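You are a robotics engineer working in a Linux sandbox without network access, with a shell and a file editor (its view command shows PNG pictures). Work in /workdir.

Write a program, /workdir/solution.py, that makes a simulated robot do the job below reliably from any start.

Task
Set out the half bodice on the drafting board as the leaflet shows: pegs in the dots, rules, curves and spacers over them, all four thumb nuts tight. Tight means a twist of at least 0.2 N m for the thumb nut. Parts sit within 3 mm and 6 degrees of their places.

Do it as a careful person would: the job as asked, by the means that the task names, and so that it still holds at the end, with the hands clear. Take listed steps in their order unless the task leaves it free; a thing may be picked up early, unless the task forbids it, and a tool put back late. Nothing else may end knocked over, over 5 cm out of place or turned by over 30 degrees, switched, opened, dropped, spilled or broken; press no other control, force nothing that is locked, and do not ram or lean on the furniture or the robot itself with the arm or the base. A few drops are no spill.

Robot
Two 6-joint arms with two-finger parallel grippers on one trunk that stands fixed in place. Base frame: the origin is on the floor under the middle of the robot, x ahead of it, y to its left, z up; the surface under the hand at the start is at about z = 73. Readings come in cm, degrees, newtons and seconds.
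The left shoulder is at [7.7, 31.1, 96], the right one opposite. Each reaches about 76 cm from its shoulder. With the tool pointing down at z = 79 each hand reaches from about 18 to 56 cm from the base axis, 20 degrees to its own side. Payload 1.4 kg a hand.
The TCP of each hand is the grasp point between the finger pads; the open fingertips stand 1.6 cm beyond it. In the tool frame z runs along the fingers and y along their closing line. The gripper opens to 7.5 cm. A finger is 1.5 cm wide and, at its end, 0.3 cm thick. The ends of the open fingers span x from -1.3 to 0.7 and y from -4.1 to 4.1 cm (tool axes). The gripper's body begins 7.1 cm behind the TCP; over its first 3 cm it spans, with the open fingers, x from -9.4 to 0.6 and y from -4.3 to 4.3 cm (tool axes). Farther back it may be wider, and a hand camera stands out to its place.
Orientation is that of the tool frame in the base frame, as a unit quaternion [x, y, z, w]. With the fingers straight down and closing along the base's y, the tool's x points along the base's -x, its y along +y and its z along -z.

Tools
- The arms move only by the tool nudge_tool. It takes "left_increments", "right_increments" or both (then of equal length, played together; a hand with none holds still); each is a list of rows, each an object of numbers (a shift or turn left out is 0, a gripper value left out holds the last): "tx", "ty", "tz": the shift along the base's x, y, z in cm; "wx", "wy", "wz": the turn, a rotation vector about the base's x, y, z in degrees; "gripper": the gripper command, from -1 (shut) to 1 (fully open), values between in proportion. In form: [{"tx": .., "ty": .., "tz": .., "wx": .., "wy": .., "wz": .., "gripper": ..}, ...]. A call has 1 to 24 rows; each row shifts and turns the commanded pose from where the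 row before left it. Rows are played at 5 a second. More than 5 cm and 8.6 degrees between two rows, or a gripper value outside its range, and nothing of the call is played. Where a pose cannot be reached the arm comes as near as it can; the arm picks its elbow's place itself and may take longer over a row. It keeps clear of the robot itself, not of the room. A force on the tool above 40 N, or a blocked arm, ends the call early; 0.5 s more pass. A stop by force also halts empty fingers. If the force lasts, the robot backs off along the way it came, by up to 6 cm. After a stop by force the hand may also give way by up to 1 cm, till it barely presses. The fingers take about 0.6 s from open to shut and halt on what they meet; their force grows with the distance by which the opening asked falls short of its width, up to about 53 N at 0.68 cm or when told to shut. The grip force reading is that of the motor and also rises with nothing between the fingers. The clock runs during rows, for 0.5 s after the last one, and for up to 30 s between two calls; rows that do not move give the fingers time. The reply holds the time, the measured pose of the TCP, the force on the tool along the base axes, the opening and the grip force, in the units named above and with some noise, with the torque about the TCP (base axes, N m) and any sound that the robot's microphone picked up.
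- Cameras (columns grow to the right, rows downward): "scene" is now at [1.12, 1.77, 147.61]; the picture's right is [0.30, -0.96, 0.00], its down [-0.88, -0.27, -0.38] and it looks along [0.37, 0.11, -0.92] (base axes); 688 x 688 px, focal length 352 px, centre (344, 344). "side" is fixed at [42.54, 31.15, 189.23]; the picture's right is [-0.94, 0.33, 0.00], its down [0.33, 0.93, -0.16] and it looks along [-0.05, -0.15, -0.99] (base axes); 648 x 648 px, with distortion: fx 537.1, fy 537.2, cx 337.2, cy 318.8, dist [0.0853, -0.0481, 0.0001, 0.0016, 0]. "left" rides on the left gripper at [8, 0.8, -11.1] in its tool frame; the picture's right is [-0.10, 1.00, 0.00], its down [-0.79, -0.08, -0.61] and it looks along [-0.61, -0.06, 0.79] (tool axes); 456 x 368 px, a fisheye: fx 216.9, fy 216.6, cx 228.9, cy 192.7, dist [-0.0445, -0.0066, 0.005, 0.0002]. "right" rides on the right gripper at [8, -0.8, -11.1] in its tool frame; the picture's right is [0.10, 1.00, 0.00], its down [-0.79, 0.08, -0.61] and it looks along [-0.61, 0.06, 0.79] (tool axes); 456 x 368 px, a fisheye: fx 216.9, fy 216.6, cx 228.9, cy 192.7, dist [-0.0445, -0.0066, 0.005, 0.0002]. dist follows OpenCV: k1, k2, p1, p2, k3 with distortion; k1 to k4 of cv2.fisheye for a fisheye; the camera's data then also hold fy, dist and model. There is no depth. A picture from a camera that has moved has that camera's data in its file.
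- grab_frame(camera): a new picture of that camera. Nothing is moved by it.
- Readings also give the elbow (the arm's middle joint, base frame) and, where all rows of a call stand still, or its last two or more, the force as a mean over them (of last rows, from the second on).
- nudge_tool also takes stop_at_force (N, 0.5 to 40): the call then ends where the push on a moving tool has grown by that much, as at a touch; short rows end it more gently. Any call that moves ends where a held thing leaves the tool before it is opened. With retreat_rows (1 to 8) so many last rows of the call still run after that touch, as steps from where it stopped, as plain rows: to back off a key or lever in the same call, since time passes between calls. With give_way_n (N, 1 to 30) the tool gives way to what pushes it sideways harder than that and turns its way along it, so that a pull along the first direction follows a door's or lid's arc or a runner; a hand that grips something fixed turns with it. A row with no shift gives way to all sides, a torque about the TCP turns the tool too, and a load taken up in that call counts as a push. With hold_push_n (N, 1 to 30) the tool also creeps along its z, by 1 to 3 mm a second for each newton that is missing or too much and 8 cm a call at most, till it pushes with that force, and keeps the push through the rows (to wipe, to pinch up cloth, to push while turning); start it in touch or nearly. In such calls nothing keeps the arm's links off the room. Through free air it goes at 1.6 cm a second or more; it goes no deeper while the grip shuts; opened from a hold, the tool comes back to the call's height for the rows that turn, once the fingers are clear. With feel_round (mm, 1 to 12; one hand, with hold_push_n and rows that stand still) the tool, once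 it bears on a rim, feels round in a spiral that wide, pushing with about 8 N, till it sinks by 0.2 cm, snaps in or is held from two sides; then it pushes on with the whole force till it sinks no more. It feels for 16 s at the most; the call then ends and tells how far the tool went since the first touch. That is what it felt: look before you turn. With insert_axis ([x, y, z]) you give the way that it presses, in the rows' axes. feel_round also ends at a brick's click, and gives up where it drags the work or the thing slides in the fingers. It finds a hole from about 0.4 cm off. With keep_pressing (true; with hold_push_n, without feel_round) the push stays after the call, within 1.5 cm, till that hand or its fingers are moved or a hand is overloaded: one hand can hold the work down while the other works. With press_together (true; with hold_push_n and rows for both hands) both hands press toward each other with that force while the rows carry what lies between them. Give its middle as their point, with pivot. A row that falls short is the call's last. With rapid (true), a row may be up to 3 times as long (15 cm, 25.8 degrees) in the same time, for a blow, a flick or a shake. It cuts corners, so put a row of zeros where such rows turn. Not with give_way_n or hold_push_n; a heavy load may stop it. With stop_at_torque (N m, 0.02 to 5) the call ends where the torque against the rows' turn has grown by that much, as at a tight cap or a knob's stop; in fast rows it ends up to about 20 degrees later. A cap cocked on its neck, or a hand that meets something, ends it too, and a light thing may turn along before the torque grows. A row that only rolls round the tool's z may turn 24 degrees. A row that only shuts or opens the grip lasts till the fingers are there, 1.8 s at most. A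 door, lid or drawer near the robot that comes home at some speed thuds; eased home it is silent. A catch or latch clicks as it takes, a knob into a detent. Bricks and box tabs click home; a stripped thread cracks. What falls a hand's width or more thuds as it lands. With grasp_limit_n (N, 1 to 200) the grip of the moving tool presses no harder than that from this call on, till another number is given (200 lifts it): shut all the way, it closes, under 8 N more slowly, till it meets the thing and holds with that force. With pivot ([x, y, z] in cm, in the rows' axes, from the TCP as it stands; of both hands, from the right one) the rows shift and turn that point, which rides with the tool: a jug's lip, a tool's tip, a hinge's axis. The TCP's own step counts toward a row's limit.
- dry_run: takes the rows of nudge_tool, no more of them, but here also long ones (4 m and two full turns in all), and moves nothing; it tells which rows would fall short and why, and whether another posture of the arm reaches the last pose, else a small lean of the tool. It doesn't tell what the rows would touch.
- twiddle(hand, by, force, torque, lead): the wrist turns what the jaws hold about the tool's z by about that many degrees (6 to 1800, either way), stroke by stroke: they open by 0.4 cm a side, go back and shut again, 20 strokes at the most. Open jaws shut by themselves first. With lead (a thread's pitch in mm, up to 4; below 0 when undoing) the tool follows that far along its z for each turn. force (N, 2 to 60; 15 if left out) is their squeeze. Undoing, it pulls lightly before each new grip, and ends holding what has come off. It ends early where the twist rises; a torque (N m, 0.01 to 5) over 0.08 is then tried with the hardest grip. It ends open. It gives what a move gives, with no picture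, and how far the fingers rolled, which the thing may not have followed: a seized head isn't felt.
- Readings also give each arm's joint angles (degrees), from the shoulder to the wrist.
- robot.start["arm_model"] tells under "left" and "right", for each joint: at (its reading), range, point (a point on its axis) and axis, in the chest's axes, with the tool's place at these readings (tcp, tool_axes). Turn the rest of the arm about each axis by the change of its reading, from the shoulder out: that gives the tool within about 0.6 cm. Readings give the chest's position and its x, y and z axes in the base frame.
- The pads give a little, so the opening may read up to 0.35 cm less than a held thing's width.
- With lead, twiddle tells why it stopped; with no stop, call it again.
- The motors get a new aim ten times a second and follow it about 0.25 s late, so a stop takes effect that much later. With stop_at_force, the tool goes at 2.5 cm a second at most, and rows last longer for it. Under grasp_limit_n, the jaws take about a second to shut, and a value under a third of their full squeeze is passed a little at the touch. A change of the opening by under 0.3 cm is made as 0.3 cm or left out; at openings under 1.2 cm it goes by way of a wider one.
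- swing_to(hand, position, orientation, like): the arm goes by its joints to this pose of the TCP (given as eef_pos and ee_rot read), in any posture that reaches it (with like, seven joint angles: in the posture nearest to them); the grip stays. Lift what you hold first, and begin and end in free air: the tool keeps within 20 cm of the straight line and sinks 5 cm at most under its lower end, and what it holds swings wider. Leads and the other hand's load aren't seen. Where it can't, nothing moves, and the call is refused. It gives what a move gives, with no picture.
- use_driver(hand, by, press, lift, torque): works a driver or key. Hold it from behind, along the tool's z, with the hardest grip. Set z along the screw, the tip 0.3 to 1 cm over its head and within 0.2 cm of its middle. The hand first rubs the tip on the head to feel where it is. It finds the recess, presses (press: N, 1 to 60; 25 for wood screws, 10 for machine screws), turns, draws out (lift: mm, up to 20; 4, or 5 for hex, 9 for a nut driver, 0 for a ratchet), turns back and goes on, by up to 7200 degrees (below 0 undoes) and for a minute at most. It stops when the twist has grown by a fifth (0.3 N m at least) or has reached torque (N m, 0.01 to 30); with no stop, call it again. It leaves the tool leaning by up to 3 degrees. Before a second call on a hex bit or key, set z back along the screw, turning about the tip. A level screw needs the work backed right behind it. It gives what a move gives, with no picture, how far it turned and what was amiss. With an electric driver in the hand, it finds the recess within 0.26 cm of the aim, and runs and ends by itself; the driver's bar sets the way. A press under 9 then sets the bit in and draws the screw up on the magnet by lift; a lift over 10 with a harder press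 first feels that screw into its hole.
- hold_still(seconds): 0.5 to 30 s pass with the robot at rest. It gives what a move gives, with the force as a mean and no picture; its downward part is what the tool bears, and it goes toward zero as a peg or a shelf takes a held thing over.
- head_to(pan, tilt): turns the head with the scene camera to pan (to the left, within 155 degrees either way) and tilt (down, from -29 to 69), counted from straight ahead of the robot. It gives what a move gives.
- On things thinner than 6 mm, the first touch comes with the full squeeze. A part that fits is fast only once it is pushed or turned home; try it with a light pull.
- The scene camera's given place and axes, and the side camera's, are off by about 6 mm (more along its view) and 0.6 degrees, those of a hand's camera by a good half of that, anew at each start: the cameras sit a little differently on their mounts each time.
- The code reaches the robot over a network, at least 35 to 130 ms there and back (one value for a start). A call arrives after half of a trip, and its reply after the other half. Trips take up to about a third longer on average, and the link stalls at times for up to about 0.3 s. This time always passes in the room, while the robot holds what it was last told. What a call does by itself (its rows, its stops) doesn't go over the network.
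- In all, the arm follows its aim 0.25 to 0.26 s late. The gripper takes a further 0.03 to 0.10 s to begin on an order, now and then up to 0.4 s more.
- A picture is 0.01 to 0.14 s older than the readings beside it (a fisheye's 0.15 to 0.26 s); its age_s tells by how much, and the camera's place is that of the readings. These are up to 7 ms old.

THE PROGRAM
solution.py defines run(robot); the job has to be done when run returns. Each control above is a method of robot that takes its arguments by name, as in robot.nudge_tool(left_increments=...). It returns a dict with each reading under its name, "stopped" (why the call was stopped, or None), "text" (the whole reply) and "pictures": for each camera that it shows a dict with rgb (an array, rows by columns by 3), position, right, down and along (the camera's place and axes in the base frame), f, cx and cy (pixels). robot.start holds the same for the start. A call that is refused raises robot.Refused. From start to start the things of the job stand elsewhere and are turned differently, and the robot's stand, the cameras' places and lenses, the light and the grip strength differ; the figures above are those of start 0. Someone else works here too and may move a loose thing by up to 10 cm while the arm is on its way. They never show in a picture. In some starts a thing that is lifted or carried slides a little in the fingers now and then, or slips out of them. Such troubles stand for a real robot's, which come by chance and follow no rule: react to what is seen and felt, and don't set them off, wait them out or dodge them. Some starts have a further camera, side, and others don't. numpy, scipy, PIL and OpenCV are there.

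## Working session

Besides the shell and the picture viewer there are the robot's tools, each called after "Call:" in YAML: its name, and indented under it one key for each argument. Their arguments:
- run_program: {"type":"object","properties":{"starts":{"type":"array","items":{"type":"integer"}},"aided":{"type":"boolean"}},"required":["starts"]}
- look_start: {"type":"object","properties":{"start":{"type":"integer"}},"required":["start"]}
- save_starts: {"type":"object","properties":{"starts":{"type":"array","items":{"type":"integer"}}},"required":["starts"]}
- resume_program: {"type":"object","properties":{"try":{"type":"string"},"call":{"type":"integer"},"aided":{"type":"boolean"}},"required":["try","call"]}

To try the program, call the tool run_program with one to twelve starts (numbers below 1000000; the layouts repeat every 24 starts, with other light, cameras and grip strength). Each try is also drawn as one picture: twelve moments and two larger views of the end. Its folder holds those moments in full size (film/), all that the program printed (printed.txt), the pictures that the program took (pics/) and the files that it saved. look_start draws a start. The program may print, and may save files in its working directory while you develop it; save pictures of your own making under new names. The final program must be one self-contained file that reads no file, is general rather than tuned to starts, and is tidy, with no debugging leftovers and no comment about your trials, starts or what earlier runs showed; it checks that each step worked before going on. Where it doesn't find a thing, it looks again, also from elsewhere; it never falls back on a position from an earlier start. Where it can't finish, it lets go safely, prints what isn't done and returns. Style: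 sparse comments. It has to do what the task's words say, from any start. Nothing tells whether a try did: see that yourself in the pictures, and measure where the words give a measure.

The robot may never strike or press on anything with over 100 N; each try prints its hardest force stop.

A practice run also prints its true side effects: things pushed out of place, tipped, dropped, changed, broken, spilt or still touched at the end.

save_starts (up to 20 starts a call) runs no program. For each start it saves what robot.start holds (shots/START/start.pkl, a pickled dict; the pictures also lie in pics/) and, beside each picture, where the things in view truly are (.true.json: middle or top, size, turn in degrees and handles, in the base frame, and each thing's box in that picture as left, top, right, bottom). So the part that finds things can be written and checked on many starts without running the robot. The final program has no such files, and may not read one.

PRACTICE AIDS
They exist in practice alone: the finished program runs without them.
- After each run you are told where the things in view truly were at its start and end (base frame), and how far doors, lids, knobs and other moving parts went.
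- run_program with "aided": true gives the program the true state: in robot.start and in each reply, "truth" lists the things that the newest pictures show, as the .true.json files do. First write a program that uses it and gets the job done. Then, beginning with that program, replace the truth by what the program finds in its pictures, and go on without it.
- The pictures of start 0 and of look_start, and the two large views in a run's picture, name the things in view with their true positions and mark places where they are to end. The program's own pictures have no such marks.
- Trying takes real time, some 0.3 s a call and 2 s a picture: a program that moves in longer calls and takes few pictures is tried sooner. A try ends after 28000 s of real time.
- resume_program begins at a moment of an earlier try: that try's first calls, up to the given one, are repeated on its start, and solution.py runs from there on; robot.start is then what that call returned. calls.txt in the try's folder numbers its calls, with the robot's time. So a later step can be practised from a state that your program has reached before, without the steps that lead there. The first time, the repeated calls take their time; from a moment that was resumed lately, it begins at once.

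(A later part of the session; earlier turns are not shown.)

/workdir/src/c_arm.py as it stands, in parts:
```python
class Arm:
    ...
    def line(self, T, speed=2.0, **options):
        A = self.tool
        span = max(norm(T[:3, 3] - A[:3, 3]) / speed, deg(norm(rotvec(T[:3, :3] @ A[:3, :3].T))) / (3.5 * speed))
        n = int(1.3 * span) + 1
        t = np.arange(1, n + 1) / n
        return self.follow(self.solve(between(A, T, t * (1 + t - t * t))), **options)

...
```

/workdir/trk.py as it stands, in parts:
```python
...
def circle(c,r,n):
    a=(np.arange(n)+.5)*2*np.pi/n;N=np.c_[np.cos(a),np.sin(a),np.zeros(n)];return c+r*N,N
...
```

Call:
run_program:
  starts: [2,3,4]

```text
start 2: the program ran to its end; ended at 558 s after 309 calls; force stops 0; side effects: none; picture: runs/006_start2/film.png
truly, at the start (base frame, cm): drafting board middle [36.7, 18.2, 75.9], turned -93.0 degrees; brass peg middle [57.9, 40.3, 75.8], turned 95.0 degrees; brass peg middle [58.3, 36.3, 75.8], turned 95.0 degrees; brass peg middle [58.6, 32.3, 75.8], turned 95.0 degrees; brass peg middle [59.0, 28.3, 75.8], turned 95.0 degrees; blue centre line rule middle [41.5, 45.5, 73.4], turned 0.0 degrees; red armhole line rule middle [33.8, 60.7, 73.4], turned -8.0 degrees; green side seam rule middle [33.5, -10.5, 73.4], turned 7.0 degrees; yellow chest line rule middle [33.9, 50.3, 73.4], turned -180.0 degrees; orange waist line rule middle [39.1, 67.2, 73.4], turned 176.0 degrees; purple neckline curve middle [29.9, -25.5, 73.4], turned -101.0 degrees; teal shoulder rule middle [55.9, -21.9, 73.4], turned 44.0 degrees; pink armhole curve middle [43.4, -22.1, 73.4], turned -94.0 degrees; black spacer middle [58.6, 17.0, 73.4], turned 78.0 degrees; black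 spacer middle [56.0, 10.4, 73.4], turned 124.0 degrees; black spacer middle [59.0, 2.5, 73.4], turned 105.0 degrees
truly, at the end (base frame, cm): drafting board middle [36.7, 18.2, 75.9], turned -93.0 degrees; brass peg middle [57.9, 40.3, 75.8], turned 95.0 degrees; brass peg middle [58.3, 36.3, 75.8], turned 95.0 degrees; brass peg middle [58.6, 32.3, 75.8], turned 95.0 degrees; brass peg middle [59.0, 28.3, 75.8], turned 95.0 degrees; brass peg middle [59.3, 24.4, 75.8], turned 95.0 degrees; blue centre line rule middle [41.5, 45.5, 73.4], turned 0.0 degrees; red armhole line rule middle [33.8, 60.7, 73.4], turned -8.0 degrees; green side seam rule middle [33.5, -10.5, 73.4], turned 7.0 degrees; yellow chest line rule middle [33.9, 50.3, 73.4], turned -180.0 degrees; orange waist line rule middle [39.1, 67.2, 73.4], turned 176.0 degrees; purple neckline curve middle [29.9, -25.5, 73.4], turned -101.0 degrees; teal shoulder rule middle [55.9, -21.9, 73.4], turned 44.0 degrees; pink armhole curve middle [43.4, -22.1, 73.4], turned -94.0 degrees; black spacer middle [58.6, 17.0, 73.4], turned 78.0 degrees; black spacer middle [56.0, 10.4, 73.4], turned 124.0 degrees
.06 -1.97] [ 1.13 -0.79  1.32] [-2.34  0.47 -0.58] [ 1.13 -0.92 -0.18]
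left [0.49 1.17 0.99] [-1.2  -0.75 -0.93] [1.47 1.18 2.18] [-0.94 -0.75 -1.66]
left [-0.07  1.42  0.74] [-0.53 -0.29 -2.88] [-0.01  1.02  1.93] [-1.02 -0.91 -2.18]
left [ 1.61 -0.89  0.24] [-1.08  1.29  0.92] [-0.68 -0.64 -1.57] [-0.78  1.01  1.64]
left [0.5  0.9  0.51] [-0.75 -0.98 -1.41] [-0.28  0.92  0.87] [-0.97 -0.76 -1.44]
left [ 0.08  1.98 -0.55] [ 0.26 -1.93  0.68] [ 0.18  1.07 -0.24] [ 0.37 -1.02  1.25]
left [-0.19  1.67 -1.29] [ 1.29 -1.12  2.48] [-1.5   0.8  -1.96] [-1.3  -1.12  0.4 ]
left [-0.3   1.66 -1.46] [ 0.19 -0.5   0.25] [-0.03  1.94  0.36] [-0.15 -0.64 -1.83]
left [-0.23 -1.87 -0.49] [-0.42  0.86  0.53] [-1.1  -1.68 -2.73] [0.54 1.23 3.04]
left [-2.05 -1.91 -2.48] [-1.16  1.7   0.32] [ 0.54 -1.28 -2.57] [0.24 1.68 0.83]
left [ 2.15 -1.69  0.32] [-1.97  1.58  0.74] [ 0.12 -1.1  -1.26] [0.55 1.55 0.6 ]
[ 0.06 -0.33  0.33 -0.16  0.1   0.25]
right [-0.06 -1.4  -1.46] [-1.14 -0.8  -4.16] [ 1.04 -0.09 -0.59] [-1.55 -1.41 -4.15]
right [1.42 0.45 4.03] [-0.68  0.34 -1.57] [ 2.49 -0.99 -0.96] [-1.89  1.14 -0.38]
right [ 0.35 -1.64 -2.83] [-1.65  1.86  2.16] [ 1.14 -0.28  1.17] [-3.27 -0.06 -1.14]
right [0.29 1.13 0.64] [-0.65 -2.57 -1.93] [0.5  1.95 0.72] [ 1.1  -0.54  0.03]
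right [-0.33 -1.13 -4.05] [-0.43  2.03  1.56] [ 0.5  -0.46 -1.15] [0.13 1.42 3.29]
right [ 0.75 -1.29 -2.19] [0.24 1.57 2.12] [ 0.61 -0.94 -1.86] [-0.16  3.09  3.59]
right [-0.34 -0.26 -0.82] [ 1.37 -0.16  0.28] [ 0.06  0.4  -0.  ] [ 1.84 -0.71 -0.58]
right [ 0.32  0.04 -0.37] [ 0.4   0.97 -0.09] [-0.17 -1.02 -1.37] [-1.09  0.83  1.14]
right [0.72 0.61 0.42] [ 0.02 -0.83  0.03] [ 0.44 -0.71 -0.47] [-0.48 -0.03  0.34]
right [-1.2   0.79  0.55] [ 0.6  -0.22 -0.04] [-0.8   1.14 -0.01] [-0.2  -1.05 -0.65]
right [-0.67  1.11  0.14] [ 1.38 -0.78 -0.07] [-0.47  1.66  0.55] [ 1.36 -0.81 -0.97]
right [0.48 1.43 0.09] [ 1.65 -0.57  0.42] [-1.76  1.22 -0.06] [ 0.99 -2.65  0.19]
right [-1.99 -0.52 -3.26] [ 1.33 -1.17  0.12] [-1.69  0.78 -1.28] [ 1.02 -0.5   1.91]
right [ 1.06  0.13 -0.45] [-1.35  0.62  0.07] [ 0.79 -0.56 -0.46] [-1.2   0.96  0.43]
right [-0.67  1.11 -1.87] [ 1.13 -1.97 -1.38] [-0.99  1.72 -0.96] [ 1.62 -1.29 -0.39]
right [-1.08  1.18 -0.3 ] [-0.57 -0.8  -0.82] [ 0.13  2.3  -0.03] [ 0.4  -0.03 -0.61]
right [-4.05 -2.69 -4.07] [-0.37 -0.39 -0.37] [ 0.05 -0.07  0.41] [0.56 0.34 1.01]
right [-0.36 -0.93  3.82] [0.32 0.03 1.64] [ 0.19 -0.2  -2.03] [-0.28 -0.85 -0.78]
[ 0.14  0.39 -1.47  0.62  0.22 -0.08]

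start 3: the program ran to its end; ended at 544 s after 309 calls; force stops 0; side effects: none; picture: runs/006_start3/film.png
truly, at the start (base frame, cm): drafting board middle [32.6, 13.0, 75.9], turned -91.0 degrees; brass peg middle [54.7, 31.9, 75.8], turned 84.0 degrees; brass peg middle [54.3, 27.9, 75.8], turned 84.0 degrees; brass peg middle [53.9, 23.9, 75.8], turned 84.0 degrees; brass peg middle [53.5, 19.9, 75.8], turned 84.0 degrees; brass peg middle [53.1, 16.0, 75.8], turned 84.0 degrees; blue centre line rule middle [39.0, 41.9, 73.4], turned 0.0 degrees; red armhole line rule middle [31.5, 50.9, 73.4], turned 1.0 degrees; green side seam rule middle [38.7, -13.9, 73.4], turned -1.0 degrees; yellow chest line rule middle [35.0, 46.1, 73.4], turned 180.0 degrees; orange waist line rule middle [41.2, 59.6, 73.4], turned -178.0 degrees; purple neckline curve middle [22.1, -26.0, 73.4], turned -90.0 degrees; teal shoulder rule middle [38.1, -24.3, 73.4], turned 24.0 degrees; pink armhole curve middle [42.3, -40.2, 73.4], turned 169.0 degrees; black spacer middle [52.9, 47.1, 73.4], turned 124.0 degrees; black spacer middle [51.9, -4.9, 73.4], turned 53.0 degrees
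truly, at the end (base frame, cm): drafting board middle [32.6, 13.0, 75.9], turned -91.0 degrees; brass peg middle [54.7, 31.9, 75.8], turned 84.0 degrees; brass peg middle [54.3, 27.9, 75.8], turned 84.0 degrees; brass peg middle [53.9, 23.9, 75.8], turned 84.0 degrees; brass peg middle [53.5, 19.9, 75.8], turned 84.0 degrees; brass peg middle [53.1, 16.0, 75.8], turned 84.0 degrees; blue centre line rule middle [39.0, 41.9, 73.4], turned 0.0 degrees; red armhole line rule middle [31.5, 50.9, 73.4], turned 1.0 degrees; green side seam rule middle [38.7, -13.9, 73.4], turned -1.0 degrees; yellow chest line rule middle [35.0, 46.1, 73.4], turned 180.0 degrees; orange waist line rule middle [41.2, 59.6, 73.4], turned -178.0 degrees; purple neckline curve middle [22.1, -26.0, 73.4], turned -90.0 degrees; teal shoulder rule middle [38.1, -24.3, 73.4], turned 24.0 degrees; pink armhole curve middle [42.3, -40.2, 73.4], turned 169.0 degrees; black spacer middle [52.9, 47.1, 73.4], turned 124.0 degrees; black spacer middle [51.9, -4.9, 73.4], turned 53.0 degrees
-2.3 ]
left [3.2  0.4  1.29] [-0.67 -0.66 -0.24] [ 1.06 -0.33  1.65] [-0.48 -0.76 -1.79]
left [-1.18 -0.21  0.08] [ 1.29  0.38 -0.94] [ 0.67 -0.72  1.42] [-2.41  0.18 -1.44]
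left [0.75 0.93 0.25] [ 0.45 -0.4  -0.24] [-0.05  1.13  0.88] [-1.3  -0.3  -3.34]
left [2.93 1.1  3.73] [-3.1   0.01 -4.28] [1.32 0.88 3.04] [-0.76 -0.13 -0.98]
left [-0.07  1.05  1.11] [-0.97 -0.65 -1.86] [1.93 1.05 1.83] [-2.   -0.16 -1.95]
left [-0.42  0.81 -1.51] [ 1.89 -0.55  1.36] [-0.71  1.49 -2.2 ] [ 2.29 -0.7   3.07]
left [-1.41  0.49 -1.9 ] [ 0.78 -0.31  1.72] [-0.2   0.73  0.69] [-0.09 -0.99 -0.13]
left [-1.71  0.37  0.  ] [ 0.08 -0.57 -1.12] [1.18 0.17 0.98] [-1.52 -0.53 -1.94]
left [-0.31  0.61  0.13] [-0.33 -1.94  0.02] [0.19 0.74 0.13] [-0.21 -0.65 -0.09]
left [-0.12  1.11 -1.57] [0.35 0.21 1.33] [ 0.35 -1.2  -0.96] [2.06 2.34 0.53]
left [ 0.08 -1.3  -0.89] [1.28 0.53 2.  ] [-0.5  -1.19 -0.61] [-0.56  0.4   0.94]
[ 0.23  0.06  0.19 -0.5  -0.01  0.27]
right [1.44 1.3  2.13] [-2.74 -4.18 -4.67] [-1.05 -2.28 -2.47] [0.26 1.62 1.22]
right [3.72 1.54 4.63] [-1.79  0.45 -2.36] [ 1.3  -0.46 -1.44] [-0.18  1.74  0.95]
right [-0.35 -0.43 -4.45] [-0.85 -0.68 -1.21] [-1.38 -0.2  -1.4 ] [ 0.46 -0.36  0.77]
right [0.29 0.13 0.35] [-0.1   0.54  0.05] [ 0.58 -0.84 -0.13] [-0.82  0.74 -0.33]
right [-0.91 -1.63 -3.86] [2.45 2.44 3.17] [ 0.05 -1.16 -2.1 ] [-0.9   2.27  1.65]
right [ 0.34 -1.12 -3.06] [0.71 0.99 2.12] [ 0.92 -1.05 -0.85] [-0.19  0.78  2.86]
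right [-0.93 -0.7  -0.38] [ 1.17 -1.4  -0.48] [-0.93 -0.59 -0.09] [ 1.38 -1.47 -0.38]
right [-0.86  0.37  0.13] [0.8  1.26 0.26] [-0.09  0.24  0.66] [ 0.2  -0.25 -0.67]
right [-1.47  2.79  1.34] [ 0.25 -0.08 -0.29] [-0.97 -0.12 -1.65] [ 0.03 -0.7  -0.37]
right [-1.11  1.54 -0.9 ] [ 0.59 -0.16  0.37] [-2.31 -1.12 -1.71] [ 0.87 -0.67  1.01]
right [0.25 1.28 1.78] [ 0.14 -1.61 -1.71] [1.25 1.61 2.75] [ 0.23 -0.53 -0.51]
right [-0.63  0.34 -0.79] [ 1.46 -1.17 -0.4 ] [-1.22  0.5  -0.36] [ 0.46 -0.18 -0.28]
right [0.32 2.2  1.51] [-0.44 -1.9  -1.88] [-0.86  0.98 -1.07] [ 0.53 -1.23 -1.26]
right [-0.33 -2.04  0.78] [-1.42 -0.04  0.55] [ 0.77 -1.04 -0.03] [-1.03  0.65  0.38]
right [ 0.31 -0.59 -1.89] [-0.59 -0.2  -2.06] [-0.45 -0.57 -0.5 ] [ 0.6  -0.21 -0.07]
right [ 0.92 -1.21 -0.2 ] [-0.88  0.88  0.23] [ 0.83 -1.01 -0.01] [-0.46  1.69 -0.79]
right [-0.15 -0.86  1.92] [ 0.05 -0.36 -0.68] [1.69 0.45 0.01] [-0.47 -0.41 -1.75]
right [1.02 0.09 2.38] [-0.18  0.02  2.27] [-0.67 -1.94 -3.06] [-1.7  -1.18 -2.53]
[-0.01 -0.03 -1.05  0.14  0.07  0.12]

start 4: the program ran to its end; ended at 561 s after 308 calls; force stops 0; side effects: none; picture: runs/006_start4/film.png
truly, at the start (base frame, cm): drafting board middle [37.3, 11.6, 75.9], turned -88.0 degrees; brass peg middle [57.6, 35.5, 75.8], turned 90.0 degrees; brass peg middle [57.6, 31.5, 75.8], turned 90.0 degrees; brass peg middle [57.6, 27.5, 75.8], turned 90.0 degrees; brass peg middle [57.6, 23.5, 75.8], turned 90.0 degrees; brass peg middle [57.6, 19.5, 75.8], turned 90.0 degrees; blue centre line rule middle [39.2, 40.8, 73.4], turned 1.0 degrees; red armhole line rule middle [32.4, 53.5, 73.4], turned -2.0 degrees; green side seam rule middle [32.0, -18.2, 73.4], turned 0.0 degrees; yellow chest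 line rule middle [46.0, 47.1, 73.4], turned -180.0 degrees; orange waist line rule middle [47.9, 60.1, 73.4], turned 175.0 degrees; purple neckline curve middle [29.1, -30.0, 73.4], turned -75.0 degrees; teal shoulder rule middle [59.7, -26.8, 73.4], turned -47.0 degrees; pink armhole curve middle [41.4, -31.1, 73.4], turned -89.0 degrees; black spacer middle [59.1, -1.4, 73.4], turned 41.0 degrees; black spacer middle [57.8, 10.4, 73.4], turned 124.0 degrees
truly, at the end (base frame, cm): drafting board middle [37.3, 11.6, 75.9], turned -88.0 degrees; brass peg middle [57.6, 35.5, 75.8], turned 90.0 degrees; brass peg middle [57.6, 31.5, 75.8], turned 90.0 degrees; brass peg middle [57.6, 27.5, 75.8], turned 90.0 degrees; brass peg middle [57.6, 23.5, 75.8], turned 90.0 degrees; brass peg middle [57.6, 19.5, 75.8], turned 90.0 degrees; blue centre line rule middle [39.2, 40.8, 73.4], turned 1.0 degrees; red armhole line rule middle [32.4, 53.5, 73.4], turned -2.0 degrees; green side seam rule middle [32.0, -18.2, 73.4], turned 0.0 degrees; yellow chest line rule middle [46.0, 47.1, 73.4], turned -180.0 degrees; orange waist line rule middle [47.9, 60.1, 73.4], turned 175.0 degrees; purple neckline curve middle [29.1, -30.0, 73.4], turned -75.0 degrees; teal shoulder rule middle [59.7, -26.8, 73.4], turned -47.0 degrees; black spacer middle [59.1, -1.4, 73.4], turned 41.0 degrees; black spacer middle [57.8, 10.4, 73.4], turned 124.0 degrees; black spacer middle [58.9, 4.3, 73.4], turned 143.0 degrees
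.13 -0.49 -1.83] [-0.46 -0.24  1.97] [-1.05 -0.93 -1.94] [ 0.5  -0.41  1.72]
left [-0.85 -1.1  -1.15] [0.58 1.   1.19] [-0.32 -1.11 -1.29] [1.29 0.56 1.27]
left [-1.34  1.62  0.71] [-1.24 -0.96 -3.36] [-0.94  0.75  1.38] [ 1.08 -0.58 -1.92]
left [-1.8   0.41 -1.14] [1.1  0.4  2.17] [-2.51  0.32 -2.3 ] [1.23 0.8  2.36]
left [ 1.    0.82 -1.53] [-0.47 -0.93  1.9 ] [-0.68  1.26 -2.56] [ 1.73 -0.79  3.7 ]
left [-2.34 -0.02 -2.62] [1.68 0.98 0.79] [-1.84 -0.81 -0.83] [1.64 0.77 0.82]
left [-2.7  -0.31 -1.15] [ 0.1   0.93 -0.5 ] [-0.31 -0.89  1.6 ] [-0.1   1.11 -2.4 ]
left [ 1.56 -0.66  2.99] [-2.33  0.08 -2.87] [ 1.38 -0.94  2.75] [-0.66  0.17 -1.57]
left [ 1.16 -1.14  1.65] [ 0.18 -0.63 -1.08] [ 0.37 -0.08  2.04] [ 0.25 -1.24 -0.75]
left [-0.03 -1.47 -3.37] [0.01 0.31 2.38] [ 1.06 -1.59 -0.57] [-1.05  1.91  0.24]
left [-1.15 -0.1  -2.69] [0.22 1.31 2.54] [-1.17 -1.12 -2.65] [0.34 0.77 2.05]
[-0.07  0.16 -0.1   0.14 -0.04 -0.22]
right [ 0.04 -1.08  0.42] [-0.78 -0.43  0.55] [ 1.94 -1.08  0.61] [-1.16 -0.51 -4.56]
right [ 1.42 -0.78 -1.46] [-1.09  0.63  0.96] [ 1.32 -0.35  0.73] [-1.22  0.48  0.77]
right [ 0.35  0.12 -0.93] [-1.87  0.42 -0.8 ] [ 1.33 -0.09  0.71] [-1.77  0.71  0.37]
right [0.98 0.05 1.16] [-0.45 -2.46 -3.92] [-0.71  1.76  2.85] [-0.75 -0.86 -3.32]
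right [ 0.94 -0.38  1.59] [-1.22  0.14 -2.94] [ 1.36 -0.56  2.27] [-0.43  0.54 -2.55]
right [-0.2  -0.05 -1.66] [0.93 0.28 3.73] [-0.89 -0.51 -3.55] [0.7  0.66 2.26]
right [ 1.13 -0.2  -0.16] [-1.15 -1.6  -1.57] [ 0.86 -1.6   0.1 ] [-1.03 -0.68  0.21]
right [ 0.9   0.05 -0.26] [-1.09  0.78  0.33] [ 0.81  0.07 -0.78] [-0.91  0.57 -0.24]
right [ 2.21  2.6  -0.54] [ 0.6  -0.41  0.47] [-0.58 -0.12 -0.34] [ 1.52 -1.   -0.08]
right [0.39 0.76 0.78] [-0.4  -0.44 -0.2 ] [-0.41  0.38 -0.43] [ 0.29  0.07 -0.2 ]
right [-0.96 -0.01 -0.01] [ 0.23  0.48 -0.21] [-1.37 -1.12 -0.72] [-1.77 -0.12 -1.03]
right [0.68 1.03 0.54] [-0.33 -0.18  0.73] [-0.53  0.02  0.52] [ 0.15  0.02 -0.45]
right [-0.16  2.28  0.23] [-0.19 -1.73 -1.36] [-0.89  1.16 -1.75] [ 1.03 -1.7  -0.98]
right [-0.64  0.22  0.28] [-0.64 -0.44  0.85] [-0.92 -0.05  0.56] [0.64 0.93 0.19]
right [-0.1  -0.71 -2.16] [-1.71 -1.12 -1.15] [3.31 0.5  0.92] [-4.07 -2.3  -2.16]
right [-0.29  0.27 -0.98] [ 0.52 -1.5  -1.01] [0.5  2.89 2.21] [ 0.81 -1.64 -1.07]
right [-1.46 -0.79 -1.76] [ 2.81 -0.08 -0.75] [-0.55  0.63 -0.67] [ 1.04 -0.47 -1.18]
right [-2.28 -0.27 -0.44] [ 0.9  -0.67  1.25] [-1.78  0.15 -0.45] [ 0.9  -0.68 -0.85]
[-0.05  0.18 -0.69  0.24 -0.22 -0.3 ]
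```

```bash
cd /workdir; cat > an9.py <<'E'
import pickle,sys
import numpy as np,cv2
np.set_printoptions(precision=2,suppress=True,linewidth=200)
deg=np.degrees
rows=[]
for run in sys.argv[1:]:
  s,log,srv=pickle.load(open(run+'/log.pkl','rb'))
  for h in('left','right'):
    S=[x for x in srv if x[0]==h]
    ims=[]
    for j in range(6):
        im=np.full((300,300,3),255,np.uint8)
        for k in range(-2,3): cv2.line(im,(150+60*k,0),(150+60*k,300),(200,200,200))
        for k in range(-2,3): cv2.line(im,(0,150+60*k),(300,150+60*k),(200,200,200))
        for i in range(1,len(S)):
            dq=deg(S[i][2]-S[i-1][2])[j];lag=deg(S[i][4][1])[j]
            x=np.sign(dq)*np.log1p(abs(dq)/.1)*22
            cv2.circle(im,(int(150+x),int(150-lag*60)),2,(0,0,255) if S[i][1]=='big' else (255,0,0),-1)
        ims.append(im)
    rows.append(np.hstack(ims))
cv2.imwrite('v/a.png',np.vstack(rows))
E
python3 an9.py runs/006_start2 runs/006_start3
```

```text
(no output)
```

View /workdir/v/a.png

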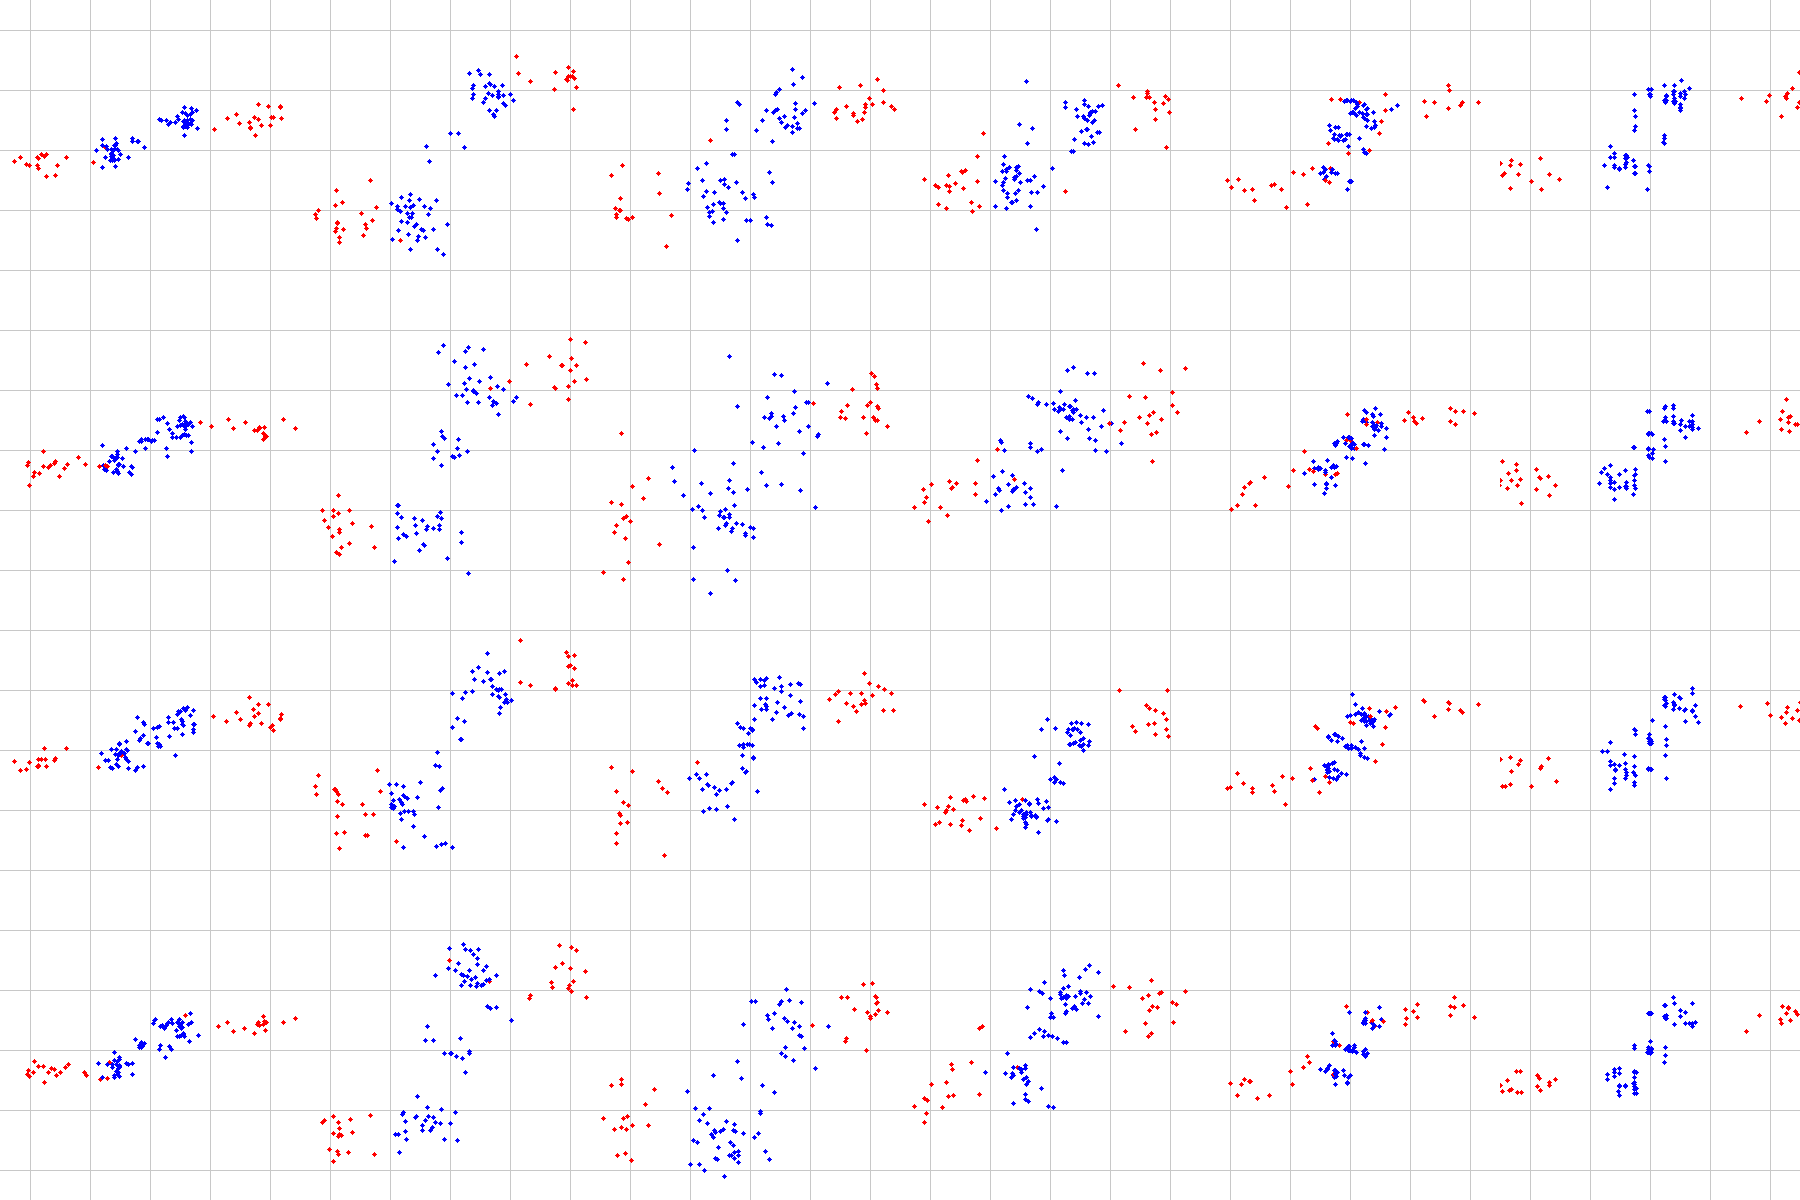

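```bash
cd /workdir; ls; ls runs; wc -l src/* *.py; cat src/a_geom.py src/b_kin.py src/b_pic.py src/c_arm.py
```

```text
an1.py
an2.py
an3.py
an4.py
an5.py
an6.py
an7.py
an8.py
an9.py
cam.py
exp1.py
exp2.py
exp3.py
kin.py
mont.py
pics
runs
shots
solution.py
src
start0
t1.py
tab.py
trk.py
v
003_start0
004_start0
004_start1
005_start0
006_start2
006_start3
006_start4
   77 src/a_geom.py
   47 src/b_kin.py
   30 src/b_pic.py
  100 src/c_arm.py
   13 an1.py
   21 an2.py
   17 an3.py
   32 an4.py
   17 an5.py
   18 an6.py
   22 an7.py
   15 an8.py
   21 an9.py
   26 cam.py
   30 exp1.py
   44 exp2.py
   32 exp3.py
   34 kin.py
   14 mont.py
  286 solution.py
   36 t1.py
   16 tab.py
   62 trk.py
 1010 total
import itertools

import cv2
import numpy as np
from scipy.optimize import least_squares
from scipy.spatial.transform import Rotation

rad, deg, norm = np.radians, np.degrees, np.linalg.norm
UP = np.array([0.0, 0.0, 1.0])


def rot(v):
    return Rotation.from_rotvec(v).as_matrix()


def rotvec(R):
    return Rotation.from_matrix(R).as_rotvec()


def about(axis, angle):
    """Rotation matrices about x, y or z (0, 1, 2) for an array of angles."""
    angle = np.asarray(angle, float)
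    R = np.zeros(angle.shape + (3, 3))
    i, j = (axis + 1) % 3, (axis + 2) % 3
    R[..., axis, axis] = 1
    R[..., i, i] = R[..., j, j] = np.cos(angle)
    R[..., j, i] = np.sin(angle)
    R[..., i, j] = -np.sin(angle)
    return R


def pose(R=np.eye(3), p=(0, 0, 0)):
    T = np.zeros(np.broadcast_shapes(np.shape(R)[:-2], np.shape(p)[:-1]) + (4, 4))
    T[..., :3, :3], T[..., :3, 3], T[..., 3, 3] = R, p, 1
    return T


def flat(x, y, z, yaw):
    return pose(about(2, yaw), (x, y, z))


def shift(p):
    return pose(p=np.asarray(p, float))


def inv(T):
    return np.linalg.inv(T)


def apply(T, X):
    return np.asarray(X, float) @ np.swapaxes(T[..., :3, :3], -1, -2) + (T[:3, 3] if T.ndim == 2 else T[..., None, :3, 3])


def yaw_of(T):
    return np.arctan2(T[1, 0], T[0, 0])


def wrap(a):
    return (a + np.pi) % (2 * np.pi) - np.pi


def unit(v):
    return v / (norm(v, axis=-1, keepdims=True) + 1e-12)


def between(A, B, t):
    w = rotvec(B[:3, :3] @ A[:3, :3].T)
    return pose(rot(np.outer(t, w)) @ A[:3, :3], A[:3, 3] + np.outer(t, B[:3, 3] - A[:3, 3]))


def pointing(yaw, tilt=0.0):
    """Tool orientation with level jaws, leaning away from the camera by tilt."""
    return about(2, yaw) @ about(1, np.pi - np.asarray(tilt))


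def move(R, v):
    return np.einsum("...ij,...j->...i", R, np.asarray(v, float))


# Joints: heading, shoulder, elbow, wrist pitch, wrist roll, spin.
UPPER, FORE, WRIST, HAND = np.array([[0, 0, 26.4], [-6.0, 0, 24.5], [0, 0, 7.4], [4.46, 0, 16.6]])
SHOULDER = np.array([2.0, 0, 0])
LOW, HIGH = rad([-120, -45, 33, -80, -60, -113]), rad([120, 105, 160, 85, 60, 113])


def chain(q):
    """Joint axes, joint places and tool pose, from the foot of the arm."""
    R1 = about(2, q[..., 0])
    R2, R3, R4 = (R1 @ about(1, q[..., 1:k].sum(-1)) for k in (2, 3, 4))
    R5 = R4 @ about(0, q[..., 4])
    R6 = R5 @ about(2, q[..., 5])
    p2 = move(R1, SHOULDER)
    p3 = p2 + move(R2, UPPER)
    p4 = p3 + move(R3, FORE)
    p5 = p4 + move(R4, WRIST)
    axes = np.stack([R1[..., 2], R1[..., 1], R1[..., 1], R1[..., 1], R4[..., 0], R5[..., 2]], -2)
    return axes, np.stack([0 * p2, p2, p3, p4, p5, p5], -2), pose(R6, p5 + move(R6, HAND))


def jacobian(q):
    axes, places, T = chain(q)
    return np.vstack([np.cross(axes, T[:3, 3] - places).T, axes.T])


def unchain(T):
    R = T[..., :3, :3]
    w = T[..., :3, 3] - move(R, HAND)
    heading = np.arctan2(w[..., 1], w[..., 0])
    L = about(2, -heading) @ R
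    roll = -np.arcsin(np.clip(L[..., 1, 2], -1, 1))
    pitch = np.arctan2(L[..., 0, 2], L[..., 2, 2]) % (2 * np.pi)
    spin = np.arctan2(L[..., 1, 0], L[..., 1, 1])
    x = np.hypot(w[..., 0], w[..., 1]) - SHOULDER[0] - WRIST[2] * np.sin(pitch)
    z = w[..., 2] - WRIST[2] * np.cos(pitch)
    a, b = norm(UPPER), norm(FORE)
    bend = np.arccos(np.clip((x * x + z * z - a * a - b * b) / (2 * a * b), -1, 1))
    shoulder = np.arctan2(x, z) - np.arctan2(b * np.sin(bend), a + b * np.cos(bend))
    elbow = bend - np.arctan2(FORE[0], FORE[2])
    return np.stack([heading, shoulder, elbow, pitch - shoulder - elbow, roll, spin], -1)


def slack(q):
    """Degrees left to the nearest joint limit."""
    return deg(np.minimum(q - LOW, HIGH - q).min(-1))


class Picture:
    def __init__(self, data):
        self.rgb = data["rgb"].astype(np.float32)
        self.f = np.array([data["f"], data.get("fy", data["f"])])
        self.c = np.array([data["cx"], data["cy"]])
        self.fisheye = np.array(data["dist"]) if data.get("model") == "fisheye" else None
        axes = Rotation.from_matrix(np.c_[data["right"], data["down"], data["along"]]).as_matrix()
        self.given = self.place = pose(axes, data["position"])

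    def bend(self, t):
        k, s = self.fisheye, t * t
        return 1 + s * (k[0] + s * (k[1] + s * (k[2] + s * k[3])))

    def project(self, X):
        if self.fisheye is None:
            return X[..., :2] / np.maximum(X[..., 2:], 1e-3) * self.f + self.c
        r = np.hypot(X[..., 0], X[..., 1]) + 1e-9
        t = np.minimum(np.arctan2(r, X[..., 2]), 1.5)
        return X[..., :2] * (t * self.bend(t) / r)[..., None] * self.f + self.c

    def ray(self, uv):
        m = (np.asarray(uv, float) - self.c) / self.f
        d = norm(m, axis=-1, keepdims=True) + 1e-9
        t = np.arctan(d)
        if self.fisheye is not None:
            for _ in range(8):
                t = d / self.bend(t)
        return np.concatenate([m * np.sin(t) / d, np.cos(t)], -1)


class Arm:
    """One arm: its readings, a calibrated model of where it truly is, and a servo that takes up joint friction."""

    def __init__(self, robot, hand):
        self.robot, self.hand = robot, hand
        start = robot.start
        self.side = 1 if hand == "left" else -1
        self.foot = np.array(start["arm_model"][hand]["point"][0]) * [1, 1, 0] + start["chest position"]
        self.read(start)
        self.aim = self.reading
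        self.nominal_mount = inv(self.reading) @ Picture(start["pictures"][hand]).given
        self.set_errors(np.zeros(17))
        self.friction = rad([0.42, 1.2, 0.85, 0.65, 0.45, 0.6])
        self.bias = np.zeros(6)

    def read(self, reply):
        h = self.hand
        self.reply = reply
        self.opening = reply[h + "_gripper_width"]
        self.force = np.array(reply[h + "_ft_force"])
        self.reading = pose(Rotation.from_quat(reply[h + "_ee_rot"]).as_matrix(), reply[h + "_eef_pos"])
        s = -self.side
        q = rad((np.array(reply[h + "_joint angles"])[[0, 1, 3, 4, 5, 6]] - [0, 0, 0, 0, 90, 0]) * [s, 1, 1, 1, s, s])
        J = jacobian(q)[:3]
        miss = self.reading[:3, 3] - self.foot - chain(q)[2][:3, 3]
        self.q = q + J.T @ np.linalg.solve(J @ J.T + 100 * np.eye(3), miss)

    def set_errors(self, x):
        self.errors = x
        self.stand = pose(rot([x[9], x[10], 0]), self.foot)
        self.mount = pose(rot(x[11:14]), x[14:17]) @ self.nominal_mount

    def sag(self, q):
        axes, places, T = chain(q)
        masses = [(places[..., 1, :] + places[..., 2, :]) / 2, places[..., 2, :], places[..., 3, :], T[..., :3, 3] - 11 * T[..., :3, 2] - 4 * T[..., :3, 0]]
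        out = self.errors[:6] + 0 * q
        for j, weights in ((1, (1.0, 0.8, 1.1, 0.9)), (2, (0, 0.0, 1.1, 0.9)), (3, (0, 0, 0, 0.9))):
            lever = sum(w * (m - places[..., j, :]) for w, m in zip(weights, masses))
            out[..., j] += self.errors[5 + j] * np.sum(np.cross(UP, lever) * axes[..., j, :], -1) / 100
        return out

    def true(self, q):
        return self.stand @ chain(q + self.sag(q))[2]

    def solve(self, T):
        exact = unchain(inv(self.stand) @ T)
        return exact - self.sag(exact - self.sag(exact))

    @property
    def tool(self):
        return self.true(self.q)

    def send(self, aims, opening=None, **options):
        rows = []
        for k, A in enumerate(shift(self.foot) @ chain(np.asarray(aims))[2]):
            step = np.r_[A[:3, 3] - self.aim[:3, 3], deg(rotvec(A[:3, :3] @ self.aim[:3, :3].T))]
            n = int(max(norm(step[:3]) / 4.9, norm(step[3:]) / 8.5)) + 1
            rows += [dict(zip(("tx", "ty", "tz", "wx", "wy", "wz"), map(float, step / n))) for _ in range(n)]
            self.aim = A
        if opening is not None:
            rows[0]["gripper"] = float(np.clip(opening / 3.75 - 1, -1, 1))
        for k in range(0, len(rows), 24):
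            self.read(self.robot.nudge_tool(**{self.hand + "_increments": rows[k:k + 24]}, **options))
            if self.reply["stopped"]:
                self.aim = self.reading
                return False
        return True

    def follow(self, path, rest=2, opening=None, **options):
        """Play joint targets, each aim leading its joint by the friction in the direction it travels."""
        path = np.asarray(path)
        before = self.q
        way = np.zeros(6)
        aims, at = [], before
        for q in path:
            moved = np.abs(q - at) > rad(0.04)
            way = np.where(moved, np.sign(q - at), way)
            at = np.where(moved, q, at)
            aims.append(q + self.bias + way * self.friction)
        ok = self.send(aims + aims[-1:] * rest, opening, **options)
        if ok and rest:
            sliding = (np.abs(self.q - before) > rad(0.15)) & (way * (self.q - before) > 0) & (way != 0)
            self.seen = (way * sliding, aims[-1] - self.q)
            self.bias += 0.7 * sliding * np.clip(path[-1] - self.q, -rad(1), rad(1))
        return ok

    def line(self, T, speed=2.0, **options):
        A = self.tool
        span = max(norm(T[:3, 3] - A[:3, 3]) / speed, deg(norm(rotvec(T[:3, :3] @ A[:3, :3].T))) / (3.5 * speed))
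        n = int(1.3 * span) + 1
        t = np.arange(1, n + 1) / n
        return self.follow(self.solve(between(A, T, t * (1 + t - t * t))), **options)

    def look(self):
        picture = Picture(self.robot.grab_frame(camera=self.hand)["pictures"][self.hand])
        picture.q, picture.opening = self.q, self.opening
        picture.place = self.tool @ self.mount
        return picture
```

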